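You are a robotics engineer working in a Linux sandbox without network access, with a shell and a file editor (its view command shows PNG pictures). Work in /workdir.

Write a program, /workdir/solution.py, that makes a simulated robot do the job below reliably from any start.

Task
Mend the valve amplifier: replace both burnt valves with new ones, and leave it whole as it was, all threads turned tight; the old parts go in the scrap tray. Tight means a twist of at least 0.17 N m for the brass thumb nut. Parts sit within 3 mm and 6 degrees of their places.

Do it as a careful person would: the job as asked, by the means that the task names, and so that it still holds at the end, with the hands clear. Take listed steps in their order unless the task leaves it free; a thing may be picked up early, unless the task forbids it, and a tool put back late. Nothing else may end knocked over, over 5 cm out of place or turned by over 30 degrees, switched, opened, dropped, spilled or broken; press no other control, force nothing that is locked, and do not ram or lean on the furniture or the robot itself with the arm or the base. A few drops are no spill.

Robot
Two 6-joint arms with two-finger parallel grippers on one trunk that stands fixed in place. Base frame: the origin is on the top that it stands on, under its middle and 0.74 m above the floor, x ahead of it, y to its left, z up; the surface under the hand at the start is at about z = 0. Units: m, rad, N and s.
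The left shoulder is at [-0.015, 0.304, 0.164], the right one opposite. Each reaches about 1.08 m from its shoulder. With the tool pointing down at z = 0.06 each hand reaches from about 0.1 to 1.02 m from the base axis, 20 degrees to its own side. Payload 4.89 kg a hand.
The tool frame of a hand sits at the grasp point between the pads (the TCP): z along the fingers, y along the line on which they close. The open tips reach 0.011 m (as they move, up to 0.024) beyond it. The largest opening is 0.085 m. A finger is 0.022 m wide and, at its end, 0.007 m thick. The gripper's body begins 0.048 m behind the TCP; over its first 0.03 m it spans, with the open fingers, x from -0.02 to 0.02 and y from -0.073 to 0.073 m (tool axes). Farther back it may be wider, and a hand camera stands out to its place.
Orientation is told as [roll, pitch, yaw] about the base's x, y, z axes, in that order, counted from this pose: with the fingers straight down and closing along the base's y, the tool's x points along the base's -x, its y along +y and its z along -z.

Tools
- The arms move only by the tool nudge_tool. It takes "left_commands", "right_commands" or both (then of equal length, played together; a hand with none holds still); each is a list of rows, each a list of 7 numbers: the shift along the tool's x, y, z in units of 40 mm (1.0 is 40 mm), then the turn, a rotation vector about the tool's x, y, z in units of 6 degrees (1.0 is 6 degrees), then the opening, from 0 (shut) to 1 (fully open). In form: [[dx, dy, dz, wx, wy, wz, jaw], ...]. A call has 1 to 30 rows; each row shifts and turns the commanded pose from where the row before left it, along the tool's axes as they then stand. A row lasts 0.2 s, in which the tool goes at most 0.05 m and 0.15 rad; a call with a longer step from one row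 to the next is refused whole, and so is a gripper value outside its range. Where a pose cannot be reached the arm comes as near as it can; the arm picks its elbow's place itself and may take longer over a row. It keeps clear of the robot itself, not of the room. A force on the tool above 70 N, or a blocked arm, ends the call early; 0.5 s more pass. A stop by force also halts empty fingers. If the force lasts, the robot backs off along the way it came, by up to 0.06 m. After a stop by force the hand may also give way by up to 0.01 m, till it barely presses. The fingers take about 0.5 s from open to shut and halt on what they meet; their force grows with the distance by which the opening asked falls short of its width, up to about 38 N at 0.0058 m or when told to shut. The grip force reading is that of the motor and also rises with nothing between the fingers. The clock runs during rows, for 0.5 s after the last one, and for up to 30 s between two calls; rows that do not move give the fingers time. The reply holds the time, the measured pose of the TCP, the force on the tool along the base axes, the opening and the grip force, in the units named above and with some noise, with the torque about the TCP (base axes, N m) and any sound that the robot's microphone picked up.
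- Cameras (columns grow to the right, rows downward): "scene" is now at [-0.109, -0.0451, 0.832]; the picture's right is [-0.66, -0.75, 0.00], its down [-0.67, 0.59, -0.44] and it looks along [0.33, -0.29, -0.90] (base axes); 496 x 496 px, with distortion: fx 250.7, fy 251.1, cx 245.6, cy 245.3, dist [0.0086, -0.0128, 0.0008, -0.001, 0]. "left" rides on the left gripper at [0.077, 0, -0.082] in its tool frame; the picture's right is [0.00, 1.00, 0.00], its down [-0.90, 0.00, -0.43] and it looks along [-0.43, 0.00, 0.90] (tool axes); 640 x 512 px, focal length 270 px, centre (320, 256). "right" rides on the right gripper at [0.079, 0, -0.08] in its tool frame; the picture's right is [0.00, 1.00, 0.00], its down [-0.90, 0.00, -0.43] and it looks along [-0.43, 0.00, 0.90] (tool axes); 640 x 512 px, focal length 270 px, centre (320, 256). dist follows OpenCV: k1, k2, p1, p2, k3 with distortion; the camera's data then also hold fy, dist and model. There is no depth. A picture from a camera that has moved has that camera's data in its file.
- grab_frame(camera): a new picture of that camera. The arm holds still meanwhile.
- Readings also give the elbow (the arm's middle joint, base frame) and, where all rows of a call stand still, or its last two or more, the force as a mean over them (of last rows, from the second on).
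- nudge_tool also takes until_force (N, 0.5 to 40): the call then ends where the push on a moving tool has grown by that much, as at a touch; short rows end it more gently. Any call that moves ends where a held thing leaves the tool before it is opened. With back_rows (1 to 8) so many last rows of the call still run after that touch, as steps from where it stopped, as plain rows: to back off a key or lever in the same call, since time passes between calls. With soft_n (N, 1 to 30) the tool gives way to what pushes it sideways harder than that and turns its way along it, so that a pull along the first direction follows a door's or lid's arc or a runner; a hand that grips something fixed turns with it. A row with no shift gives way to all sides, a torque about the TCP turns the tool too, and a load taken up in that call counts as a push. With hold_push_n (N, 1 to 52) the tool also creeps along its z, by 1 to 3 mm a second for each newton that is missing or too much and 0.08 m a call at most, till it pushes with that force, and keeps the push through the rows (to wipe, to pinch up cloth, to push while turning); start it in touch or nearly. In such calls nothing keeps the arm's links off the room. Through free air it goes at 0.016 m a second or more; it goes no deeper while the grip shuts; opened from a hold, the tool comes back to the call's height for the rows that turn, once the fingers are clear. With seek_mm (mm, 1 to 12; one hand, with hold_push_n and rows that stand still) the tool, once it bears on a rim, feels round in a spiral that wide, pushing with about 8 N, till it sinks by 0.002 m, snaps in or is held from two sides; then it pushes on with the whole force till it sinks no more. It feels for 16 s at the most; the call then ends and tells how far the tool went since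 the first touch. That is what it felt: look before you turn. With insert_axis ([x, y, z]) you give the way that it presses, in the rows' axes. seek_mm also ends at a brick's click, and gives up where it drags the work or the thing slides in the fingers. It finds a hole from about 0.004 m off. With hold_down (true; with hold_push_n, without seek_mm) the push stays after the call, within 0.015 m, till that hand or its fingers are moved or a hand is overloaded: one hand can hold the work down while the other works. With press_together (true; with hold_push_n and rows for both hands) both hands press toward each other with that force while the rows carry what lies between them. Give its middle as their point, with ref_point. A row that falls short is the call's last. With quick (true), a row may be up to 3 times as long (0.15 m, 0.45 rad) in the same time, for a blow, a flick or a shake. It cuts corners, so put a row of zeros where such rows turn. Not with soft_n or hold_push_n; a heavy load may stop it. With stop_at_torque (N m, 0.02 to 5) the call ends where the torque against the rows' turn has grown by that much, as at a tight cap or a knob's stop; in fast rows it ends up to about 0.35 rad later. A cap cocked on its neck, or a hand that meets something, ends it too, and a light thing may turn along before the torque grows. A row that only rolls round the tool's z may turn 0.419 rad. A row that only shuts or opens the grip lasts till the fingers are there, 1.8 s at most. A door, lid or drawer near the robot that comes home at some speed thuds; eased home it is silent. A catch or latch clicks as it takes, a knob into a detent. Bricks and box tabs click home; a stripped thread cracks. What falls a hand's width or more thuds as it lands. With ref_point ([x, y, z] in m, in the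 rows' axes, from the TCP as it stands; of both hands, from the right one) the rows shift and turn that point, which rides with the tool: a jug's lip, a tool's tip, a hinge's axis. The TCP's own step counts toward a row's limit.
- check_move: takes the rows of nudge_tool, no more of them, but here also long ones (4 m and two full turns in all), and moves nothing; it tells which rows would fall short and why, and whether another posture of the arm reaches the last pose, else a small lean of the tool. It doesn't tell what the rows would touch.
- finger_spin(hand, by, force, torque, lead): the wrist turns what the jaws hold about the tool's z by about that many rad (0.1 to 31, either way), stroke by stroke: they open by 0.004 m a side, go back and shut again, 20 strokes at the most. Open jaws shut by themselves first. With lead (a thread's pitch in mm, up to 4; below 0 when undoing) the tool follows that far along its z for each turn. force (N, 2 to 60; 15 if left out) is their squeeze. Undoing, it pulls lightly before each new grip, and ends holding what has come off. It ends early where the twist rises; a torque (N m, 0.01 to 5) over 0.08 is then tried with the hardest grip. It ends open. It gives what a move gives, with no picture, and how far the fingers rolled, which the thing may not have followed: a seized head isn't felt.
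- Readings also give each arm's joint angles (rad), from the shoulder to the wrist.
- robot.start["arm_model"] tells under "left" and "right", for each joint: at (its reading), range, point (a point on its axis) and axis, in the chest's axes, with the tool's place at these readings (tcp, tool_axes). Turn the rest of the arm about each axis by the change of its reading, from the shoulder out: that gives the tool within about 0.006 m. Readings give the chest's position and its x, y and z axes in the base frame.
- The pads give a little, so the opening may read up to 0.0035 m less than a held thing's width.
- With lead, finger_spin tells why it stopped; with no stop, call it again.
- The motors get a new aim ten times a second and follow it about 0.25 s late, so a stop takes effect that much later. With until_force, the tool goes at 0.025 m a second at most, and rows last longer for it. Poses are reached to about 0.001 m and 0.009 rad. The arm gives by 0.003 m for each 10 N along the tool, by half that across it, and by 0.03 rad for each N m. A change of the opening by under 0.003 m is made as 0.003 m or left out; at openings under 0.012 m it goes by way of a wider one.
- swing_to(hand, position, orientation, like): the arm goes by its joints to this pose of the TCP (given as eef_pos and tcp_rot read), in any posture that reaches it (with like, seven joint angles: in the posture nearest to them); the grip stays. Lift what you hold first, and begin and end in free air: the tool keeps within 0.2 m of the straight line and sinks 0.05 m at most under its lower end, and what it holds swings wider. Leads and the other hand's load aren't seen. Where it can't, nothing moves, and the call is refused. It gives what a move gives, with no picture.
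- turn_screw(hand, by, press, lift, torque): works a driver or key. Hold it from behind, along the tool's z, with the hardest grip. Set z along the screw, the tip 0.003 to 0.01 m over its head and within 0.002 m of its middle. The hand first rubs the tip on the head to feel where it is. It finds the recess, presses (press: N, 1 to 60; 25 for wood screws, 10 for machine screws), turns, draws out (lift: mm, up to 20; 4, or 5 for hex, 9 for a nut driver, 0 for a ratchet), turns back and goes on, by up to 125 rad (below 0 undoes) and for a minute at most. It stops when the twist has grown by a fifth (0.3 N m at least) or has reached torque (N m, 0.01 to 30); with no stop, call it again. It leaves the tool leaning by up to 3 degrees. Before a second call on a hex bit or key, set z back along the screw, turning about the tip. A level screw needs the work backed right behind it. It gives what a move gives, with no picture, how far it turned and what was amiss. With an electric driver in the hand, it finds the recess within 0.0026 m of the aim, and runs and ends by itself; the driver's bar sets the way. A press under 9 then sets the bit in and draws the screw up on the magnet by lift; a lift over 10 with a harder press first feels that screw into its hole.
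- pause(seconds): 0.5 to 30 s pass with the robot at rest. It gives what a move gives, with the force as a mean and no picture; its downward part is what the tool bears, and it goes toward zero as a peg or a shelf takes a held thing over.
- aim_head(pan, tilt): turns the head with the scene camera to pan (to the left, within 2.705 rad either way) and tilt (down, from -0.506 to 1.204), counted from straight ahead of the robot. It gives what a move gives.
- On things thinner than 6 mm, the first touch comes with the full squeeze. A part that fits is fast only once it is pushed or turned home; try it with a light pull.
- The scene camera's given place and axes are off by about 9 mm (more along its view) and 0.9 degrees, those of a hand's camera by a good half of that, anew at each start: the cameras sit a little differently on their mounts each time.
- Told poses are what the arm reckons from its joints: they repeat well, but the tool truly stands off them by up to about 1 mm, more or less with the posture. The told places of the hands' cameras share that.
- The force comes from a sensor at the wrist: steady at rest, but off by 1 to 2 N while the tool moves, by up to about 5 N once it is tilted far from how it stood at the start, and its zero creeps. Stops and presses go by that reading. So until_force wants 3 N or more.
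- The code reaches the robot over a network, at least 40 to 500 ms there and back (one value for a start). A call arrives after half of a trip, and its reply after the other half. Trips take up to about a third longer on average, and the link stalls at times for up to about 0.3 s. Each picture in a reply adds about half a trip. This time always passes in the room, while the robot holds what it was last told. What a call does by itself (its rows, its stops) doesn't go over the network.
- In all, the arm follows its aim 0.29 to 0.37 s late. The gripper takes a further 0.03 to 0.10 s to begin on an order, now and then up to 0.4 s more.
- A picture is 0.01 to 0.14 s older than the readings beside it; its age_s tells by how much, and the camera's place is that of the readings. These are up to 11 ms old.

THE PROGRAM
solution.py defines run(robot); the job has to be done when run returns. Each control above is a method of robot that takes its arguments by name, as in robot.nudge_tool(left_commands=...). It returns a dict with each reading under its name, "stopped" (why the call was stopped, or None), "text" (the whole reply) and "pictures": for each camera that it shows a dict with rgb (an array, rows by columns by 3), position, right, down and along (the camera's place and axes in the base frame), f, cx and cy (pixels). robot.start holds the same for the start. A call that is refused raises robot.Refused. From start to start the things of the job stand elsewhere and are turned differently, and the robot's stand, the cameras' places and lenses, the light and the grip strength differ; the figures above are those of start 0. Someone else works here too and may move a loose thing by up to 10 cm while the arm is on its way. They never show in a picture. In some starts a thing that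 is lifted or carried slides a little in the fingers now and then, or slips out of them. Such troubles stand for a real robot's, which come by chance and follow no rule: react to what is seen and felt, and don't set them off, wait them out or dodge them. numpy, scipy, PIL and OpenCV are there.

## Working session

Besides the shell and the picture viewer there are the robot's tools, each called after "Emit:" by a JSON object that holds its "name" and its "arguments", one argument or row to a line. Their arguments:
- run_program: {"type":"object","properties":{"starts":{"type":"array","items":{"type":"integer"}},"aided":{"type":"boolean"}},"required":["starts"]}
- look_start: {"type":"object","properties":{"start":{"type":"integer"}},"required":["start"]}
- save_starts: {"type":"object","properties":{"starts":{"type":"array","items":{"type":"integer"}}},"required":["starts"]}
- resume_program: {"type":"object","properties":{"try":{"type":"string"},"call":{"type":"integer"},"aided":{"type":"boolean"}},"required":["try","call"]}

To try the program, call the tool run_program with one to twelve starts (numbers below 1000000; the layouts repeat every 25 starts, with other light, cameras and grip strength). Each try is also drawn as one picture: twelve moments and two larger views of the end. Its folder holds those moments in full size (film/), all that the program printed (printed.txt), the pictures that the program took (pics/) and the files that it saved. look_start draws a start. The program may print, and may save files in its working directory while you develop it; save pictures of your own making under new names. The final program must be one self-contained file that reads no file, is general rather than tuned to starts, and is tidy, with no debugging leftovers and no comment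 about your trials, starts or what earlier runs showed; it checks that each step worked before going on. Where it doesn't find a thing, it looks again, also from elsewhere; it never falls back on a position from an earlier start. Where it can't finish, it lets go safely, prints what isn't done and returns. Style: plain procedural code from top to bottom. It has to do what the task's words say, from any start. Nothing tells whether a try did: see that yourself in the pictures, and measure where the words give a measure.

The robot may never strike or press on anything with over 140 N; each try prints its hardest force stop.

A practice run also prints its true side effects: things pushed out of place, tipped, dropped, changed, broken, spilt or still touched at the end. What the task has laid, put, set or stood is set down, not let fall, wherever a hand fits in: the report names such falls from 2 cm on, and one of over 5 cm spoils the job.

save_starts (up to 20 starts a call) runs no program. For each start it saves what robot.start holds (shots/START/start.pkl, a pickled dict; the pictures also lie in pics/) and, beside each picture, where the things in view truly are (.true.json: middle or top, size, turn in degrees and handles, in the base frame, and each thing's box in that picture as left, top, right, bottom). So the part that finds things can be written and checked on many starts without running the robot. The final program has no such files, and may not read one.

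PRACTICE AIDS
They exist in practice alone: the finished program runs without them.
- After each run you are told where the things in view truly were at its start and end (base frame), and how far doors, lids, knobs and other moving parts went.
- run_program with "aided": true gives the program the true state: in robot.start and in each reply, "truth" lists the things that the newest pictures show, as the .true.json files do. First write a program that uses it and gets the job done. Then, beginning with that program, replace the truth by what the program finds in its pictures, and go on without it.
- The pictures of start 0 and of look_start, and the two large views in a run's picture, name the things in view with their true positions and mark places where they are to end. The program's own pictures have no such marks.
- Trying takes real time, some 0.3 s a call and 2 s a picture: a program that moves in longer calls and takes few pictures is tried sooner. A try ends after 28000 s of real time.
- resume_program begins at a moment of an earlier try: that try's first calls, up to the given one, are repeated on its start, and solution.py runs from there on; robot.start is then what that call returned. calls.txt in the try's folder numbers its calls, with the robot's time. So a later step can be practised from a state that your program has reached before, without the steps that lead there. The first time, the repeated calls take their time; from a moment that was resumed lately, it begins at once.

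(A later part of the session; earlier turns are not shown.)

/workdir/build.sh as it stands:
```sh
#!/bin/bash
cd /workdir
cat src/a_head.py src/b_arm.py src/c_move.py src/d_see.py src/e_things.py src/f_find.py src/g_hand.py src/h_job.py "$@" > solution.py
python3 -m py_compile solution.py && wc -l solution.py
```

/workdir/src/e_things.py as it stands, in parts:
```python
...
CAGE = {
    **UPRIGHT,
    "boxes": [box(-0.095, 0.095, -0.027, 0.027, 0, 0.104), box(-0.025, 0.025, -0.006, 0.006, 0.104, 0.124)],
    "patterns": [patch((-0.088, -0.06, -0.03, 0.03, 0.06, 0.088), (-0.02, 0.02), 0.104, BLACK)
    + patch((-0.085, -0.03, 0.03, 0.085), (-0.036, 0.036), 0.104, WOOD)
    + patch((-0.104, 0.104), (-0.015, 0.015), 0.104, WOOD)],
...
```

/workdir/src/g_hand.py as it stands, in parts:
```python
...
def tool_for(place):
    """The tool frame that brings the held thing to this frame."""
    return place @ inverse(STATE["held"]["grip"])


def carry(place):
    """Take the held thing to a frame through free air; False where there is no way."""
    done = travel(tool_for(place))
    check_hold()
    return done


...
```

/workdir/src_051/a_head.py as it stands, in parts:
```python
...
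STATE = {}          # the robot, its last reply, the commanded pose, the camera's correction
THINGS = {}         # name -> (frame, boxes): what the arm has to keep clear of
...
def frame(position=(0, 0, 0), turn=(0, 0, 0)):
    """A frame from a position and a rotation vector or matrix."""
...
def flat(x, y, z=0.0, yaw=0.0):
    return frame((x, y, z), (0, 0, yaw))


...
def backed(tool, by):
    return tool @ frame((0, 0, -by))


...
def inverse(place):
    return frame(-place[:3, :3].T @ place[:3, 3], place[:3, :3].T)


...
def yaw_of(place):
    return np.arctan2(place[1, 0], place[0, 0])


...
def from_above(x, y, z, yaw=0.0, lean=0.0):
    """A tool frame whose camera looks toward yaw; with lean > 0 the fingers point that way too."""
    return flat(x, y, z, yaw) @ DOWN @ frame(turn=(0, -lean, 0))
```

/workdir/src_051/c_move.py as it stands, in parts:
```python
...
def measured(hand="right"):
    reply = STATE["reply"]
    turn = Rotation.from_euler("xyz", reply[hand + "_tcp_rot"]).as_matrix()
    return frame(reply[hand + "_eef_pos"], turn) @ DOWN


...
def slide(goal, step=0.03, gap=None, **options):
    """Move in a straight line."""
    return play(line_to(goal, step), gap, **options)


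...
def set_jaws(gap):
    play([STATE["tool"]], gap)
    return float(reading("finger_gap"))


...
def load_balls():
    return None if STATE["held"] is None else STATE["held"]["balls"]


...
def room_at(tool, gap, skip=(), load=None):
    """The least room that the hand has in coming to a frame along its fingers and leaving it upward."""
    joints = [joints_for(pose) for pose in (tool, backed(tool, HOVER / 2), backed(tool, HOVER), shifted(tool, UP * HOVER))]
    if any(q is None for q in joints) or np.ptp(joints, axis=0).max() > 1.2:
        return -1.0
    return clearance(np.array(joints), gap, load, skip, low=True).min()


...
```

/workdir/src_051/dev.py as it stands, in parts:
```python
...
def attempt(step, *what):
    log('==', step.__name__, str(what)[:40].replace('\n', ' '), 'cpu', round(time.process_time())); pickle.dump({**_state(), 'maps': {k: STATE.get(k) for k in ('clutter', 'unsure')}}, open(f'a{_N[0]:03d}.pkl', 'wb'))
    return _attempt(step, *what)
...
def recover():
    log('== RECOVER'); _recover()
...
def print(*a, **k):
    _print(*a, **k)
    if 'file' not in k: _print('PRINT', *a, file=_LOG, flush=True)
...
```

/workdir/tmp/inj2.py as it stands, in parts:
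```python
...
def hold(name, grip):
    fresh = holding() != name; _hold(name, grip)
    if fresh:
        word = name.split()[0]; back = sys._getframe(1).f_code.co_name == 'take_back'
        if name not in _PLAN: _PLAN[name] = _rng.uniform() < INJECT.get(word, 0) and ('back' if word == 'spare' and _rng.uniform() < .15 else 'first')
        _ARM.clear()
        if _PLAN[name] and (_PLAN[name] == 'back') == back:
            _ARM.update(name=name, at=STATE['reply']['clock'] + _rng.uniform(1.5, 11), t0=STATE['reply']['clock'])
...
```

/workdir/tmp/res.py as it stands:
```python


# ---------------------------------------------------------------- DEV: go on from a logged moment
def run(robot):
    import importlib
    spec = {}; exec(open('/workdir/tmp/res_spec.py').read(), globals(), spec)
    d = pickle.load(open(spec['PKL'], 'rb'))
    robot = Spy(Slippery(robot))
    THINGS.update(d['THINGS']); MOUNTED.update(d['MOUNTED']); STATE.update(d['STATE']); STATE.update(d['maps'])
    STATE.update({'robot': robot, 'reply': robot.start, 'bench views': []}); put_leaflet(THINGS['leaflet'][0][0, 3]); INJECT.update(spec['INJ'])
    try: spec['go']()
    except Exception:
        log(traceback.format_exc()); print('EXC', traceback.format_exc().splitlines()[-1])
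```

Emit:
{"name": "resume_program", "arguments": {
  "try": "052_start44",
  "call": 151,
  "aided": true
}}

```text
start 44: the program ran to its end; ended at 649 s after 15 calls; force stops 0; side effects: amp cage is still touched; picture: runs/055_start44/film.png
truly, at the start (base frame, m): valve amplifier middle [0.307, -0.334, 0.086], turned -57.0 degrees; valve cage middle [0.283, -0.349, 0.117], turned -57.0 degrees; valve middle [0.169, -0.587, 0.015], turned -81.0 degrees; valve middle [0.283, -0.349, 0.099], turned -57.0 degrees; valve middle [0.259, -0.595, 0.015], turned -132.0 degrees; brass thumb nut middle [0.241, -0.283, 0.165], turned -57.0 degrees; brass thumb nut middle [0.325, -0.415, 0.165], turned -57.0 degrees; burnt valve middle [0.259, -0.312, 0.099], turned -57.0 degrees; burnt valve middle [0.307, -0.386, 0.099], turned -57.0 degrees; scrap tray top [0.395, -0.071, 0.004], turned -102.0 degrees; amplifier leaflet middle [0.585, -0.275, 0.233], turned -90.0 degrees; valve holder middle [0.296, -0.53, 0.011], turned -90.0 degrees; tape machine knob middle [0.421, 0.085, 0.009], turned -90.0 degrees; scrap tray middle [0.395, -0.071, 0.016], turned -102.0 degrees
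truly, at the end (base frame, m): valve amplifier middle [0.335, -0.31, 0.086], turned -58.0 degrees; valve retainer bar middle [0.311, -0.324, 0.148], turned -58.0 degrees; valve cage middle [0.258, -0.201, 0.253], turned 38.0 degrees; valve middle [0.169, -0.587, 0.015], turned -81.0 degrees; valve middle [0.311, -0.324, 0.099], turned -58.0 degrees; valve middle [0.259, -0.595, 0.015], turned -132.0 degrees; brass thumb nut middle [0.41, -0.463, 0.007], turned 47.0 degrees; brass thumb nut middle [0.419, -0.524, 0.007], turned -62.0 degrees; burnt valve middle [0.288, -0.287, 0.099], turned -58.0 degrees; burnt valve middle [0.334, -0.362, 0.099], turned -58.0 degrees; scrap tray top [0.395, -0.071, 0.004], turned -102.0 degrees; amplifier leaflet middle [0.585, -0.275, 0.233], turned -90.0 degrees; scrap tray middle [0.395, -0.071, 0.016], turned -102.0 degrees; tape machine knob middle [0.301, 0.115, 0.009], turned -90.0 degrees
0.1 634.1 [0.3108, -0.3143, 0.3173] [-0.2, -0.5, -2.0] [0.08, -0.06, 0.01] 0.0119 None None
0.2 635.2 [0.3084, -0.3045, 0.318] [-0.3, -0.5, -2.3] [0.08, -0.05, -0.01] 0.0119 None None
0.3 636.4 [0.3056, -0.2942, 0.3183] [-0.4, -0.6, -2.4] [0.1, -0.06, 0.02] 0.0119 None None
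0.4 637.5 [0.3029, -0.2844, 0.3185] [-0.6, -0.6, -2.2] [0.1, -0.1, 0.02] 0.0119 None None
0.5 638.7 [0.2999, -0.2744, 0.3192] [-0.6, -0.3, -2.0] [0.06, -0.08, 0.01] 0.0119 None None
0.6 639.8 [0.2959, -0.2649, 0.3198] [-0.3, -0.7, -2.3] [0.12, -0.07, 0.0] 0.0119 None None
0.7 640.9 [0.2915, -0.2548, 0.3197] [-0.7, -0.2, -2.0] [0.06, -0.08, 0.03] 0.0119 None None
0.8 642.1 [0.2875, -0.2456, 0.3198] [-0.7, -0.4, -1.9] [0.08, -0.11, 0.01] 0.0119 None None
0.9 643.2 [0.2817, -0.2357, 0.3209] [-0.5, -0.7, -2.3] [0.12, -0.08, 0.01] 0.0119 None None
1.0 644.4 [0.2774, -0.2269, 0.3214] [-0.5, -0.4, -2.0] [0.08, -0.09, 0.01] 0.0119 None None
1.1 645.5 [0.2711, -0.2166, 0.3218] [-0.3, -0.5, -2.2] [0.08, -0.05, 0.02] 0.0119 None None
1.2 646.7 [0.2655, -0.2075, 0.3217] [-0.1, -0.4, -2.0] [0.08, -0.01, 0.01] 0.0119 None None
1.3 647.8 [0.2592, -0.1989, 0.3227] [0.0, -0.4, -1.9] [0.07, -0.01, 0.03] 0.0119 None None
```

```bash
cd /workdir && cat > tmp/res_spec.py <<'EOF'
PKL='/workdir/runs/052_start44/a000.pkl'
INJ={'valve':0,'spare':0,'cage':0}
def go():
    STATE['tool']=measured(); STATE['gap']=0
    THINGS.pop('room for the cage',None)
    hold('cage', inverse(from_above(0,0,CAGE['grip'])))
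    recover()
    attempt(set_aside,'cage',0.13)
    attempt(set_aside,'bar',0.05)
    attempt(refit,'bar',0.06,0.029)
    attempt(refit,'cage',0.13,0.0165)
EOF
./build.sh src/dev.py tmp/inj2.py tmp/res.py; sed -n 150,156p runs/052_start44/calls.txt | cut -c1-200
```

```text
2313 solution.py
150 630.2 s nudge_tool
151 633.0 s nudge_tool
152 633.7 s check_move
153 636.6 s nudge_tool
154 636.8 s check_move
155 638.3 s nudge_tool
156 639.5 s nudge_tool
```

Emit:
{"name": "resume_program", "arguments": {
  "try": "052_start44",
  "call": 153,
  "aided": true
}}

```text
start 44: the program ran to its end; ended at 771 s after 76 calls; force stops 0; side effects: none; picture: runs/056_start44/film.png
truly, at the start (base frame, m): valve amplifier middle [0.307, -0.334, 0.086], turned -57.0 degrees; valve cage middle [0.283, -0.349, 0.117], turned -57.0 degrees; valve middle [0.169, -0.587, 0.015], turned -81.0 degrees; valve middle [0.283, -0.349, 0.099], turned -57.0 degrees; valve middle [0.259, -0.595, 0.015], turned -132.0 degrees; brass thumb nut middle [0.241, -0.283, 0.165], turned -57.0 degrees; brass thumb nut middle [0.325, -0.415, 0.165], turned -57.0 degrees; burnt valve middle [0.259, -0.312, 0.099], turned -57.0 degrees; burnt valve middle [0.307, -0.386, 0.099], turned -57.0 degrees; scrap tray top [0.395, -0.071, 0.004], turned -102.0 degrees; amplifier leaflet middle [0.585, -0.275, 0.233], turned -90.0 degrees; valve holder middle [0.296, -0.53, 0.011], turned -90.0 degrees; tape machine knob middle [0.421, 0.085, 0.009], turned -90.0 degrees; scrap tray middle [0.395, -0.071, 0.016], turned -102.0 degrees
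truly, at the end (base frame, m): valve amplifier middle [0.335, -0.31, 0.086], turned -58.0 degrees; valve cage middle [0.311, -0.326, 0.117], turned -59.0 degrees; valve middle [0.169, -0.587, 0.015], turned -81.0 degrees; valve middle [0.259, -0.595, 0.015], turned -132.0 degrees; brass thumb nut middle [0.419, -0.524, 0.007], turned -62.0 degrees; scrap tray top [0.395, -0.071, 0.004], turned -102.0 degrees; amplifier leaflet middle [0.585, -0.275, 0.233], turned -90.0 degrees; valve holder middle [0.296, -0.53, 0.011], turned -90.0 degrees; scrap tray middle [0.395, -0.071, 0.016], turned -102.0 degrees; white mini plug middle [0.321, -0.645, 0.006], turned 90.0 degrees; white mini plug middle [0.321, -0.685, 0.006], turned 90.0 degrees; white synth lead middle [0.439, -0.665, 0.002]
```

```bash
cd /workdir && cat runs/056_start44/printed.txt; grep -v '^     ' runs/056_start44/log.txt | sed -e 's/go\///' | cut -c1-230 | grep -v '/look ' | head -70
```

```text
== RECOVER
== set_aside ('cage', 0.13) cpu 0
2 set_aside/set_down/carry/travel nudge_ 3  t=642.5 r p=[0.1611, -0.1151, 0.1707] rpy=[-0.005, 0.009, 2.096] F=[-0.3, -0.1, -1.8] gap=0.0119  
5 set_aside/set_down/lower/rise/slide nudge_ 7 {'until_force': 6} t=646.3 r p=[0.161, -0.1153, 0.138] rpy=[-0.005, 0.007, 2.096] F=[-0.5, -0.3, -1.7] gap=0.0119  
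6 set_aside/set_down/lower/rise/slide nudge_ 19 {'until_force': 4} t=648.5 r p=[0.1608, -0.1154, 0.132] rpy=[-0.005, 0.007, 2.096] F=[-0.5, -0.3, -1.9] gap=0.0119 stopped in row 8 (right hand): the force on the tool changed by as 
7 set_aside/set_down/release/set_jaws nudge_ 1  t=649.6 r p=[0.1608, -0.1153, 0.1321] rpy=[-0.005, 0.007, 2.096] F=[-0.3, -0.2, 0.3] gap=0.029  
8 set_aside/set_down/release/slide nudge_ 6  t=651.6 r p=[0.1604, -0.1156, 0.1969] rpy=[-0.005, 0.007, 2.096] F=[-0.1, -0.1, -0.3] gap=0.029  
== set_aside ('bar', 0.05) cpu 1
10 set_aside/take/close_in/approach/hover_at/travel nudge_ 25  t=657.6 r p=[0.3112, -0.3247, 0.2326] rpy=[0.0, 0.005, -1.019] F=[-0.3, 0.2, 0.1] gap=0.0363  
13 set_aside/take/close_in/reach_in/slide nudge_ 1  t=660.4 r p=[0.3119, -0.3245, 0.2271] rpy=[0.0, 0.005, -1.018] F=[-0.1, -0.2, 0.2] gap=0.0363  
14 set_aside/take/close_in/reach_in/slide nudge_ 12 {'until_force': 6} t=663.5 r p=[0.3124, -0.3247, 0.169] rpy=[0.003, -0.002, -1.018] F=[-0.4, -0.3, 0.4] gap=0.0363  
15 set_aside/take/set_jaws nudge_ 1  t=664.7 r p=[0.3123, -0.3247, 0.169] rpy=[0.0, -0.005, -1.014] F=[-0.5, -0.1, 0.3] gap=0.0201  
16 set_aside/take/rise/slide nudge_ 7  t=666.8 r p=[0.312, -0.3246, 0.1889] rpy=[0.0, -0.004, -1.014] F=[-0.2, -0.6, -0.6] gap=0.0201  
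17 set_aside/take/rise/slide nudge_ 3  t=668.2 r p=[0.312, -0.3245, 0.2189] rpy=[0.0, -0.004, -1.014] F=[-0.3, -0.2, -1.0] gap=0.0201  
19 set_aside/set_down/carry/travel nudge_ 12  t=672.0 r p=[0.2587, -0.0637, 0.0675] rpy=[-0.003, 0.002, -1.565] F=[-0.6, -0.2, -0.1] gap=0.0201  
22 set_aside/set_down/lower/rise/slide nudge_ 7 {'until_force': 6} t=675.8 r p=[0.2598, -0.0642, 0.0362] rpy=[-0.003, 0.002, -1.565] F=[-0.4, -0.5, 0.0] gap=0.0201  
23 set_aside/set_down/lower/rise/slide nudge_ 19 {'until_force': 4} t=678.2 r p=[0.2597, -0.0641, 0.0302] rpy=[-0.002, 0.002, -1.565] F=[-0.2, -0.3, 0.4] gap=0.0201 stopped in row 9 (right hand): the force on the tool changed by a
24 set_aside/set_down/release/set_jaws nudge_ 1  t=679.3 r p=[0.2597, -0.0641, 0.0302] rpy=[-0.002, 0.002, -1.565] F=[-0.3, -0.1, 0.3] gap=0.037  
25 set_aside/set_down/release/slide nudge_ 6  t=681.3 r p=[0.2594, -0.0644, 0.0949] rpy=[-0.002, 0.002, -1.565] F=[-0.8, -0.5, -0.1] gap=0.037  
== refit ('bar', 0.06, 0.029) cpu 3
27 refit/fetch/take/close_in/approach/hover_at/travel nudge_ 27  t=687.7 r p=[0.2591, -0.064, 0.091] rpy=[-0.002, 0.0, 1.564] F=[-0.7, -0.1, 0.0] gap=0.037  
30 refit/fetch/take/close_in/reach_in/slide nudge_ 1  t=690.4 r p=[0.2591, -0.0626, 0.0862] rpy=[-0.002, 0.002, 1.579] F=[-0.4, -0.2, 0.3] gap=0.037  
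31 refit/fetch/take/close_in/reach_in/slide nudge_ 13 {'until_force': 6} t=693.8 r p=[0.2589, -0.0627, 0.0266] rpy=[-0.002, 0.002, 1.579] F=[-0.5, -0.3, 0.6] gap=0.037  
32 refit/fetch/take/set_jaws nudge_ 1  t=694.9 r p=[0.2589, -0.0627, 0.0267] rpy=[-0.002, 0.0, 1.579] F=[-0.1, -0.4, 0.4] gap=0.0201  
33 refit/fetch/take/rise/slide nudge_ 7  t=697.0 r p=[0.26, -0.0628, 0.0466] rpy=[-0.002, 0.0, 1.579] F=[-0.5, -0.2, -0.8] gap=0.0201  
34 refit/fetch/take/rise/slide nudge_ 3  t=698.4 r p=[0.26, -0.0627, 0.0765] rpy=[-0.002, 0.002, 1.579] F=[-0.3, -0.2, -0.8] gap=0.0201  
36 refit/seat_on/line_up/approach/bring_over/carry/travel nudge_ 12  t=701.8 r p=[0.3112, -0.3236, 0.2293] rpy=[0.003, -0.002, 2.124] F=[-0.7, 0.0, -0.4] gap=0.0201  
39 refit/seat_on/settle/slide nudge_ 1 {'until_force': 6} t=704.5 r p=[0.3118, -0.3241, 0.2297] rpy=[0.004, 0.018, 2.124] F=[-0.5, 0.0, -0.5] gap=0.0201  
40 refit/seat_on/rise/slide nudge_ 5 {'until_force': 8} t=706.2 r p=[0.3119, -0.3242, 0.2053] rpy=[0.004, 0.018, 2.124] F=[-0.4, 0.0, -0.6] gap=0.0201  
43 refit/seat_on/settle/slide nudge_ 1 {'until_force': 6} t=708.8 r p=[0.311, -0.3237, 0.2029] rpy=[-0.005, 0.014, 2.126] F=[-0.6, -0.2, -0.4] gap=0.0201  
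44 refit/seat_on/settle/slide nudge_ 1 {'until_force': 6} t=709.7 r p=[0.3119, -0.3229, 0.2041] rpy=[0.003, 0.017, 2.124] F=[-0.5, -0.4, -0.4] gap=0.0201  
45 refit/seat_on/settle/slide nudge_ 1 {'until_force': 6} t=710.6 r p=[0.3112, -0.3236, 0.2035] rpy=[-0.005, 0.014, 2.135] F=[-0.7, -0.3, -0.2] gap=0.0201  
46 refit/seat_on/settle/slide nudge_ 1 {'until_force': 6} t=711.6 r p=[0.3122, -0.3241, 0.2039] rpy=[0.003, 0.017, 2.124] F=[-0.5, -0.3, -0.5] gap=0.0201  
47 refit/seat_on/settle/slide nudge_ 1 {'until_force': 6} t=712.5 r p=[0.3113, -0.3235, 0.2035] rpy=[0.003, 0.017, 2.124] F=[-0.4, -0.2, -0.2] gap=0.0201  
48 refit/seat_on/lower/rise/slide nudge_ 30 {'until_force': 4} t=719.3 r p=[0.3114, -0.3236, 0.1731] rpy=[0.003, 0.017, 2.124] F=[-0.7, 0.0, -0.2] gap=0.0201  
49 refit/seat_on/lower/rise/slide nudge_ 17 {'until_force': 4} t=721.6 r p=[0.3114, -0.3238, 0.1683] rpy=[0.004, 0.011, 2.128] F=[-0.6, -0.4, 0.5] gap=0.0201 stopped in row 8 (right hand): the force on the tool changed by as much 
50 refit/mount/release/set_jaws nudge_ 1  t=722.7 r p=[0.3114, -0.3238, 0.1683] rpy=[0.004, 0.011, 2.128] F=[-0.8, -0.1, 0.2] gap=0.037  
51 refit/mount/release/slide nudge_ 6  t=724.7 r p=[0.3107, -0.3234, 0.2338] rpy=[0.004, 0.011, 2.128] F=[-0.6, -0.2, -0.3] gap=0.037  
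== refit ('cage', 0.13, 0.0165) cpu 4
53 refit/fetch/take/close_in/approach/hover_at/travel nudge_ 9  t=727.7 r p=[0.1598, -0.1144, 0.1954] rpy=[-0.001, 0.002, 2.089] F=[-0.6, 0.2, 0.0] gap=0.0281  
56 refit/fetch/take/close_in/reach_in/slide nudge_ 1  t=730.3 r p=[0.1617, -0.1156, 0.1906] rpy=[0.0, 0.0, 2.096] F=[-0.5, 0.2, 0.0] gap=0.0281  
57 refit/fetch/take/close_in/reach_in/slide nudge_ 12 {'until_force': 6} t=733.5 r p=[0.1618, -0.1158, 0.1302] rpy=[0.0, 0.002, 2.096] F=[-0.8, -0.3, 0.4] gap=0.0281  
58 refit/fetch/take/set_jaws nudge_ 1  t=734.6 r p=[0.1619, -0.1156, 0.1303] rpy=[0.0, 0.002, 2.096] F=[-0.4, -0.1, 1.0] gap=0.0119  
59 refit/fetch/take/rise/slide nudge_ 7  t=736.8 r p=[0.1614, -0.1161, 0.1506] rpy=[0.0, 0.002, 2.096] F=[-0.6, -0.2, -2.2] gap=0.0119  
60 refit/fetch/take/rise/slide nudge_ 3  t=738.1 r p=[0.1615, -0.1163, 0.1808] rpy=[0.0, 0.002, 2.096] F=[-0.7, -0.3, -2.2] gap=0.0119  
62 refit/seat_on/line_up/approach/bring_over/carry/travel nudge_ 30  t=745.1 r p=[0.3081, -0.3076, 0.3204] rpy=[0.003, 0.002, -0.794] F=[-0.4, -0.1, -2.3] gap=0.0119  
63 refit/seat_on/line_up/approach/bring_over/carry/travel nudge_ 3  t=746.5 r p=[0.3118, -0.3241, 0.3148] rpy=[-0.001, 0.0, -1.012] F=[-0.6, -0.2, -1.9] gap=0.0119  
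66 refit/seat_on/settle/slide nudge_ 1 {'until_force': 6} t=749.1 r p=[0.3123, -0.3248, 0.3152] rpy=[-0.001, 0.0, -1.012] F=[-0.6, -0.1, -1.8] gap=0.0119  
67 refit/seat_on/rise/slide nudge_ 22 {'until_force': 8} t=754.2 r p=[0.3129, -0.3244, 0.21] rpy=[-0.001, 0.0, -1.012] F=[-0.7, -0.2, -1.9] gap=0.0119  
70 refit/seat_on/settle/slide nudge_ 1 {'until_force': 6} t=757.0 r p=[0.3144, -0.3271, 0.2076] rpy=[0.006, 0.014, -1.013] F=[-0.8, -0.3, -1.8] gap=0.0119  
71 refit/seat_on/settle/slide nudge_ 1 {'until_force': 6} t=758.0 r p=[0.3139, -0.328, 0.2066] rpy=[-0.007, 0.019, -1.012] F=[-0.4, 0.0, -1.8] gap=0.0119  
72 refit/seat_on/settle/slide nudge_ 1 {'until_force': 6} t=758.9 r p=[0.3143, -0.3273, 0.2073] rpy=[0.005, 0.014, -1.012] F=[-0.8, 0.0, -1.8] gap=0.0119  
73 refit/seat_on/lower/rise/slide nudge_ 30 {'until_force': 4} t=761.5 r p=[0.3145, -0.3271, 0.2009] rpy=[0.004, 0.014, -1.012] F=[-0.9, 0.0, -1.2] gap=0.0119 stopped in row 9 (right hand): the force on the tool changed by as much
74 refit/seat_on nudge_ 2 {'hold_push_n': 8, 'seek_mm': 4} t=767.4 r p=[0.3118, -0.3257, 0.1849] rpy=[0.001, 0.015, -1.021] F=[-0.4, -0.1, -1.8] gap=0.0119 stopped in row 2 (right hand): it sank and bears again, or is held from tw
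75 refit/mount/release/set_jaws nudge_ 1  t=768.6 r p=[0.3119, -0.3257, 0.185] rpy=[0.001, 0.015, -1.021] F=[-0.5, 0.1, 0.3] gap=0.029  
76 refit/mount/release/slide nudge_ 6  t=770.5 r p=[0.3123, -0.3265, 0.2498] rpy=[0.001, 0.015, -1.021] F=[-0.4, -0.2, -0.1] gap=0.029  
```

View /workdir/runs/056_start44/film.png

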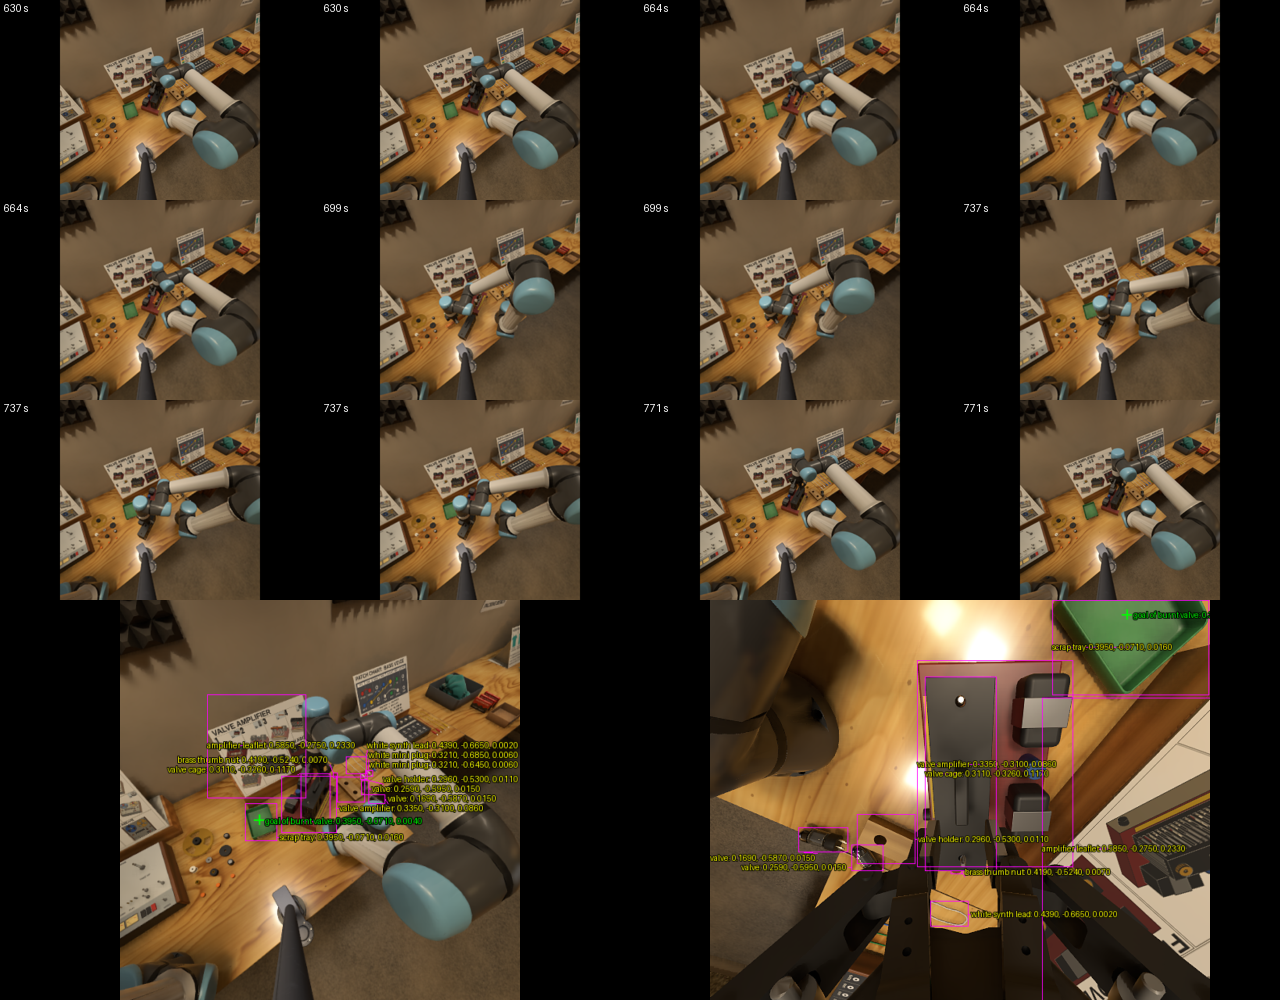

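```bash
cd /workdir && cat > tmp/res_spec.py <<'EOF'
PKL='/workdir/runs/052_start44/a000.pkl'
INJ={'valve':0,'spare':0,'cage':0}
def go():
    STATE['tool']=measured(); STATE['gap']=0
    THINGS.pop('room for the cage',None)
    hold('cage', inverse(from_above(0,0,CAGE['grip'])))
    place=measured()@STATE['held']['grip']
    x,y=place[:2,3]
    for sgn in (1,-1):
        goal=flat(x,y,0.03,yaw_of(place))@frame(turn=(sgn*0.75,0,0))
        print(sgn, room_at(tool_for(goal),0.03,load=load_balls()))
        if carry(goal): break
    set_jaws(0.05); slide(backed(STATE['tool'],0.06)); set_jaws(0)
    print('dropped at call',_N[0])
    recover()
    attempt(set_aside,'cage',0.13)
    attempt(refit,'cage',0.13,0.0165)
EOF
./build.sh src/dev.py tmp/inj2.py tmp/res.py
```

```text
2313 solution.py
```

Emit:
{"name": "resume_program", "arguments": {
  "try": "052_start44",
  "call": 153,
  "aided": true
}}

```text
start 44: the program ran to its end; ended at 746 s after 60 calls; force stops 0; side effects: none; picture: runs/057_start44/film.png
truly, at the start (base frame, m): valve amplifier middle [0.307, -0.334, 0.086], turned -57.0 degrees; valve cage middle [0.283, -0.349, 0.117], turned -57.0 degrees; valve middle [0.169, -0.587, 0.015], turned -81.0 degrees; valve middle [0.283, -0.349, 0.099], turned -57.0 degrees; valve middle [0.259, -0.595, 0.015], turned -132.0 degrees; brass thumb nut middle [0.241, -0.283, 0.165], turned -57.0 degrees; brass thumb nut middle [0.325, -0.415, 0.165], turned -57.0 degrees; burnt valve middle [0.259, -0.312, 0.099], turned -57.0 degrees; burnt valve middle [0.307, -0.386, 0.099], turned -57.0 degrees; scrap tray top [0.395, -0.071, 0.004], turned -102.0 degrees; amplifier leaflet middle [0.585, -0.275, 0.233], turned -90.0 degrees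; valve holder middle [0.296, -0.53, 0.011], turned -90.0 degrees; tape machine knob middle [0.421, 0.085, 0.009], turned -90.0 degrees; scrap tray middle [0.395, -0.071, 0.016], turned -102.0 degrees
truly, at the end (base frame, m): valve amplifier middle [0.335, -0.31, 0.086], turned -58.0 degrees; valve retainer bar middle [0.311, -0.324, 0.148], turned -58.0 degrees; valve cage middle [0.312, -0.324, 0.117], turned 122.0 degrees; valve middle [0.169, -0.587, 0.015], turned -81.0 degrees; valve middle [0.259, -0.595, 0.015], turned -132.0 degrees; brass thumb nut middle [0.41, -0.463, 0.007], turned 47.0 degrees; brass thumb nut middle [0.419, -0.524, 0.007], turned -62.0 degrees; scrap tray top [0.398, -0.069, 0.004], turned -103.0 degrees; amplifier leaflet middle [0.585, -0.275, 0.233], turned -90.0 degrees; valve holder middle [0.296, -0.53, 0.011], turned -90.0 degrees; scrap tray middle [0.398, -0.069, 0.016], turned -103.0 degrees; white mini plug middle [0.321, -0.645, 0.006], turned 90.0 degrees; white mini plug middle [0.321, -0.685, 0.006], turned 90.0 degrees; white synth lead middle [0.439, -0.665, 0.002]
1 0.029060149555614326
dropped at call 5
  v3 cage true ([0.227, -0.077, 0.027], 121.0, 90) est [ 0.2274 -0.0758  0.0264] True
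```

```bash
cd /workdir && grep -v '^     ' runs/057_start44/log.txt | sed -e 's/go\///' | cut -c1-200 | grep -v '/look ' | head -40
```

```text
PRINT 1 0.029060149555614326
2 carry/travel nudge_ 7  t=642.8 r p=[0.2418, -0.0645, 0.1255] rpy=[0.744, 0.004, 2.096] F=[-0.4, 0.4, 0.3] gap=0.0119  
3 set_jaws nudge_ 1  t=643.9 r p=[0.2418, -0.0645, 0.1256] rpy=[0.744, 0.004, 2.096] F=[0.0, 0.5, 2.3] gap=0.0505  
4 slide nudge_ 2  t=645.1 r p=[0.2766, -0.0439, 0.1696] rpy=[0.742, 0.004, 2.096] F=[-0.6, 0.3, 2.3] gap=0.0505  
5 set_jaws nudge_ 1  t=646.4 r p=[0.2767, -0.0439, 0.1695] rpy=[0.744, 0.003, 2.096] F=[-0.5, 0.2, 2.4] gap=0.0  
PRINT dropped at call 5
== RECOVER
6 recover/recover/rise/slide nudge_ 5  t=648.1 r p=[0.2771, -0.0435, 0.2205] rpy=[0.741, 0.004, 2.096] F=[-0.3, -0.2, 2.2] gap=0.0  
8 recover/recover/find_fallen/find_fallen/views_around_thing/views_of/travel nudge_ 12  t=651.5 r p=[0.2869, -0.026, 0.2652] rpy=[0.005, 0.005, 1.047] F=[-0.2, -0.2, 0.0] gap=0.0  
12 recover/recover/find_fallen/find_fallen/views_around_thing/views_of/travel nudge_ 12  t=656.8 r p=[0.2952, -0.0514, 0.265] rpy=[-0.003, -0.007, -0.349] F=[-0.5, 0.2, 0.1] gap=0.0  
16 recover/recover/find_fallen/find_fallen/views_around_thing/views_of/travel nudge_ 24  t=664.5 r p=[0.2619, -0.0307, 0.2647] rpy=[0.0, -0.002, 2.443] F=[-0.3, -0.4, 0.4] gap=0.0  
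PRINT   v3 cage true ([0.227, -0.077, 0.027], 121.0, 90) est [ 0.2274 -0.0758  0.0264] True
== set_aside ('cage', 0.13) cpu 8
20 set_aside/take/take/close_in/approach/hover_at/travel nudge_ 18  t=676.8 r p=[0.3202, -0.0202, 0.0847] rpy=[0.002, 0.693, 0.539] F=[-0.4, 0.1, 2.2] gap=0.0683  
23 set_aside/take/take/close_in/reach_in/slide nudge_ 1  t=679.6 r p=[0.3177, -0.0215, 0.0811] rpy=[-0.004, 0.701, 0.536] F=[0.1, 0.4, 2.7] gap=0.0683  
24 set_aside/take/take/close_in/reach_in/slide nudge_ 13 {'until_force': 6} t=683.0 r p=[0.2832, -0.0417, 0.0348] rpy=[-0.004, 0.701, 0.536] F=[-0.1, 0.6, 2.7] gap=0.0683  
25 set_aside/take/take/set_jaws nudge_ 1  t=684.7 r p=[0.2833, -0.0417, 0.035] rpy=[-0.005, 0.7, 0.529] F=[-0.1, 0.5, 3.4] gap=0.0502  
26 set_aside/take/take/rise/slide nudge_ 7  t=686.8 r p=[0.2841, -0.0417, 0.0547] rpy=[0.002, 0.703, 0.532] F=[-0.5, 0.5, -0.3] gap=0.0502  
27 set_aside/take/take/rise/slide nudge_ 10  t=689.6 r p=[0.2833, -0.0418, 0.1642] rpy=[0.002, 0.703, 0.532] F=[-0.3, 0.1, -0.2] gap=0.0502  
29 set_aside/set_down/carry/travel nudge_ 17  t=694.5 r p=[0.1623, -0.0961, 0.1686] rpy=[-0.001, -0.868, 0.26] F=[0.5, -1.4, -5.0] gap=0.0502  
32 set_aside/set_down/lower/rise/slide nudge_ 7 {'until_force': 6} t=698.2 r p=[0.1629, -0.0957, 0.1351] rpy=[0.007, -0.871, 0.253] F=[0.3, -1.8, -5.0] gap=0.0502  
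33 set_aside/set_down/lower/rise/slide nudge_ 19 {'until_force': 4} t=700.7 r p=[0.1624, -0.0957, 0.1292] rpy=[0.014, -0.871, 0.248] F=[0.3, -1.5, -3.3] gap=0.0502 stopped in row 9 (right hand): the f
34 set_aside/set_down/release/set_jaws nudge_ 1  t=701.9 r p=[0.1623, -0.0956, 0.1291] rpy=[0.004, -0.876, 0.257] F=[0.2, -1.7, -2.9] gap=0.0673  
35 set_aside/set_down/release/slide nudge_ 6  t=703.8 r p=[0.1145, -0.1091, 0.1708] rpy=[0.004, -0.876, 0.257] F=[0.3, -1.9, -3.1] gap=0.0673  
== refit ('cage', 0.13, 0.0165) cpu 10
37 refit/fetch/take/close_in/approach/hover_at/travel nudge_ 20  t=708.9 r p=[0.1699, -0.0933, 0.1963] rpy=[0.004, 0.005, 1.835] F=[-0.9, -0.3, 0.2] gap=0.0284  
40 refit/fetch/take/close_in/reach_in/slide nudge_ 1  t=711.7 r p=[0.1715, -0.0928, 0.1908] rpy=[0.002, 0.004, 1.833] F=[-0.6, -0.1, 0.2] gap=0.0284  
41 refit/fetch/take/close_in/reach_in/slide nudge_ 12 {'until_force': 6} t=714.9 r p=[0.1712, -0.0932, 0.1312] rpy=[0.002, 0.004, 1.833] F=[-0.7, 0.3, 0.5] gap=0.0284  
42 refit/fetch/take/set_jaws nudge_ 1  t=716.0 r p=[0.1713, -0.0933, 0.1312] rpy=[0.0, 0.004, 1.833] F=[-0.1, 0.4, 0.7] gap=0.0119  
43 refit/fetch/take/rise/slide nudge_ 7  t=718.2 r p=[0.1708, -0.0937, 0.151] rpy=[0.002, 0.004, 1.833] F=[-0.5, 0.0, -2.1] gap=0.0119  
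44 refit/fetch/take/rise/slide nudge_ 3  t=719.5 r p=[0.1708, -0.0937, 0.1814] rpy=[0.002, 0.004, 1.833] F=[-0.6, 0.0, -2.1] gap=0.0119  
46 refit/seat_on/line_up/approach/bring_over/carry/travel nudge_ 13  t=723.2 r p=[0.3053, -0.3142, 0.3152] rpy=[-0.004, -0.009, 2.117] F=[-0.2, 0.4, -1.9] gap=0.0119  
50 refit/seat_on/line_up/approach/bring_over/carry/travel nudge_ 1  t=725.9 r p=[0.3124, -0.3249, 0.316] rpy=[0.002, 0.005, 2.13] F=[-0.6, 0.2, -2.1] gap=0.0119  
53 refit/seat_on/settle/slide nudge_ 2 {'until_force': 6} t=728.7 r p=[0.3117, -0.3234, 0.322] rpy=[0.002, 0.005, 2.13] F=[-0.6, 0.0, -2.3] gap=0.0119  
54 refit/seat_on/rise/slide nudge_ 22 {'until_force': 8} t=733.9 r p=[0.3125, -0.3238, 0.2164] rpy=[0.002, 0.005, 2.13] F=[-0.6, -0.2, -1.7] gap=0.0119  
57 refit/seat_on/settle/slide nudge_ 1 {'until_force': 6} t=736.4 r p=[0.3115, -0.3231, 0.2158] rpy=[0.002, 0.005, 2.13] F=[-0.3, -0.3, -2.0] gap=0.0119  
58 refit/seat_on/lower/rise/slide nudge_ 30 {'until_force': 4} t=742.4 r p=[0.3124, -0.3238, 0.1931] rpy=[0.0, 0.009, 2.129] F=[-0.6, 0.1, -2.0] gap=0.0119 stopped in row 26 (right hand): the force on
59 refit/mount/release/set_jaws nudge_ 1  t=743.5 r p=[0.3125, -0.3238, 0.1932] rpy=[0.0, 0.009, 2.129] F=[-0.7, 0.1, 0.1] gap=0.029  
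60 refit/mount/release/slide nudge_ 6  t=745.4 r p=[0.3113, -0.3232, 0.2575] rpy=[0.0, 0.01, 2.129] F=[-0.5, -0.4, 0.0] gap=0.029  
```

View /workdir/runs/057_start44/film.png

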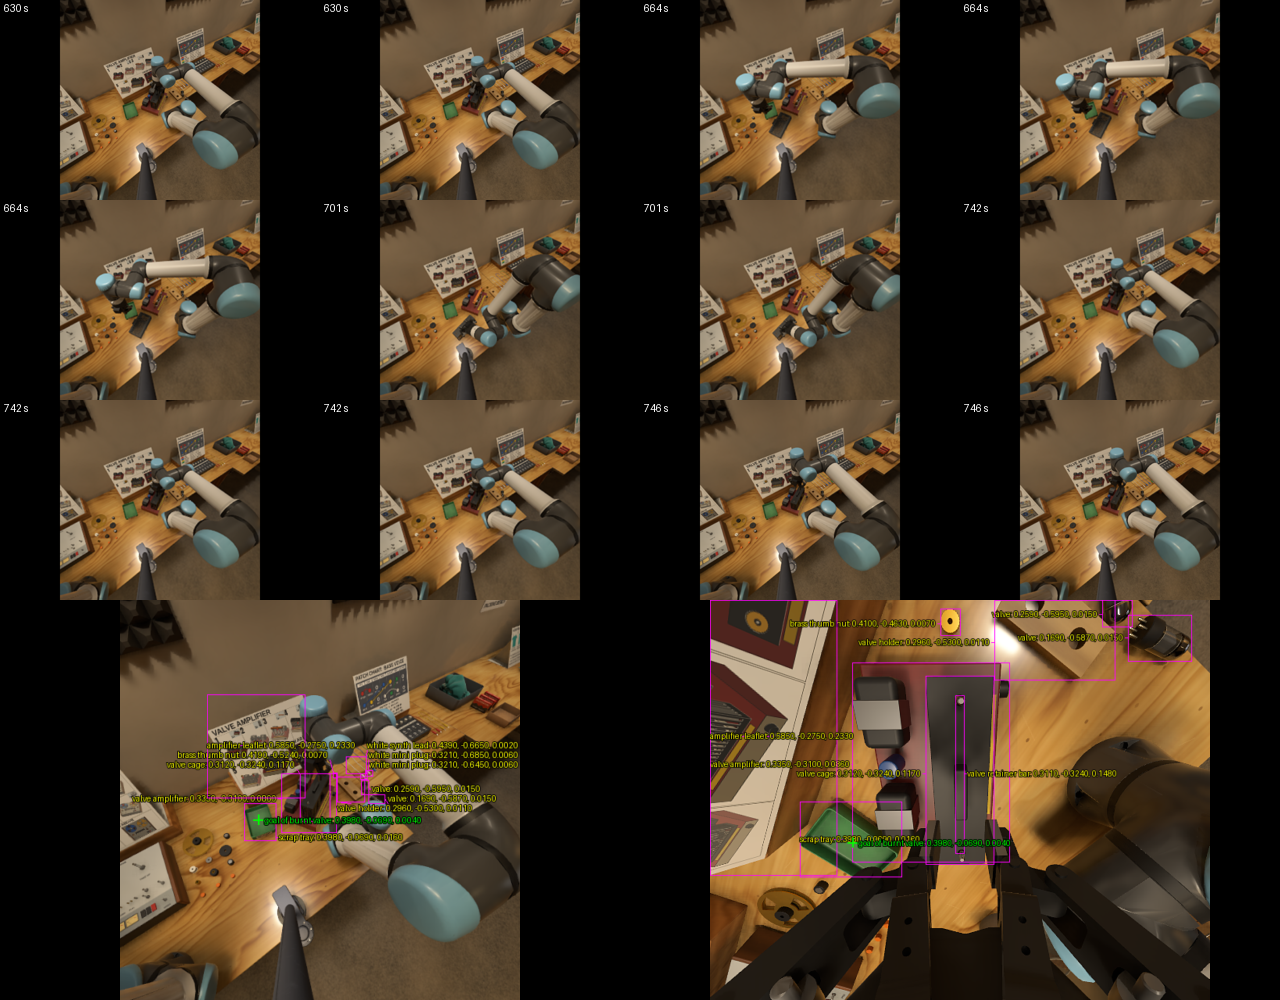

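```bash
cd /workdir && cp -r src src_057 && ./build.sh && python3 - <<'EOF'
import ast,re,collections
s=open('solution.py').read(); t=ast.parse(s)
names=collections.Counter(n.id for n in ast.walk(t) if isinstance(n,ast.Name) and isinstance(n.ctx,ast.Load))
for n in t.body:
    if isinstance(n,ast.FunctionDef) and names[n.name]==0: print('unused fn',n.name)
    if isinstance(n,ast.Assign):
        for x in ast.walk(n.targets[0]):
            if isinstance(x,ast.Name) and names[x.id]==0: print('unused const',x.id)
for f in ast.walk(t):
    if isinstance(f,ast.FunctionDef):
        loads={n.id for n in ast.walk(f) if isinstance(n,ast.Name) and isinstance(n.ctx,ast.Load)}
        st={n.id for n in ast.walk(f) if isinstance(n,ast.Name) and isinstance(n.ctx,ast.Store)}|{a.arg for a in f.args.args}
        if st-loads-{'_'}: print(f.name,'unused',st-loads-{'_'})
L=s.split('\n')
print(collections.Counter(min(len(l)//10*10,150) for l in L if len(l)>=110))
for i,l in enumerate(L):
    if len(l)>124: print(i+1,len(l),l.strip()[:60])
print(collections.Counter(re.findall(r'STATE\["([^"]+)"\]',s)))
EOF
```

```text
2182 solution.py
unused fn run
Counter({110: 76, 120: 40, 130: 10, 140: 1})
107 130 MARGINS = (0.015, 0.015, 0.011, 0.008, 0.006, 0.006, 0.006) 
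112 131 NECK = (frame((0, 0, 0.164), (0, -0.246, 0)), [box(-0.022, 0
828 137 "patterns": [patch((-0.088, -0.045, 0, 0.045, 0.088), (-0.04
829 127 + patch((-0.11, 0.11), (-0.035, 0, 0.035), 0.04, WOOD) + pat
874 131 + patch((-0.017, 0.017), (y - 0.012, y, y + 0.012), 0.022, W
879 128 LEAFLET_PATTERN = (patch(0, np.linspace(-0.195, 0.195, 9), 0
880 135 + patch(-0.008, np.linspace(-0.195, 0.195, 9), 0, WOOD) + pa
892 129 dome = circle(0, 0, 0.0015, radius, top if burnt else EITHER
911 128 + patch((-0.024, -0.015), (-0.021, 0.021), 0.016, WOOD) + pa
917 131 BURNT_PATTERN = (patch((-0.023, -0.015), (-0.009, 0, 0.009),
921 128 "patterns": [BURNT_PATTERN + patch((-0.019, 0.005, 0.03), (-
1035 131 for out, up, lean in ((0, 0, 0), (0.06, 0, 0), (0, 0.06, 0),
1134 126 guesses = (place for _, place in sorted(guesses, key=lambda 
1225 131 place, share = fit([view], model, places[scores.argmax()], (
1292 125 fronts = [match for view in views for match in search(view, 
1316 129 if not any(locate(missing[0], view, 0.03) for view in islice
1376 125 tools = {turn + half: place_of(name) @ standing_grip(name, t
1467 125 return [ground[:3, :3] @ (along, 2 * across, 0) for _, room,
1476 142 for shift, lean, side, along, turn in product(ways_to_free(n
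1571 125 spots = np.array(list(product(np.arange(0.06, 0.46, 0.01), y
1572 126 outline = np.array([a + 1j * b for a in np.linspace(low[0], 
1676 126 return next((grip for grip in transformer_grips(goal) if tra
1750 125 needs = [[swept_by(place_of(name) @ grip["tool"], grip["gap"
1751 128 if name in THINGS else [swept_by(from_above(0.26, min(place[
1753 135 goals, leeway = amplifier_places(place, np.arange(-0.04, 0.1
1757 139 spans = [box_distance((balls[:, :3] - goals[:, None, :3, 3])
1915 126 taken = [apply(other, np.linspace(0.01 * UP, 0.07 * UP, 5)) 
2018 129 grip = from_above(0, 0, VALVE["grip"], -np.copysign(FLATS, w
Counter({'tool': 26, 'reply': 19, 'held': 18, 'robot': 9, 'left holds': 9, 'gap': 8, 'fallen': 7, 'bench views': 5, 'blocked': 5, 'fix': 4, 'scrapped': 4, 'handy': 4, 'way home': 4, 'turned': 4, 'margin': 3, 'vacated': 3, 'pins known': 3, 'unsure': 2, 'first view': 2, 'dev': 1, 'clutter': 1})
```

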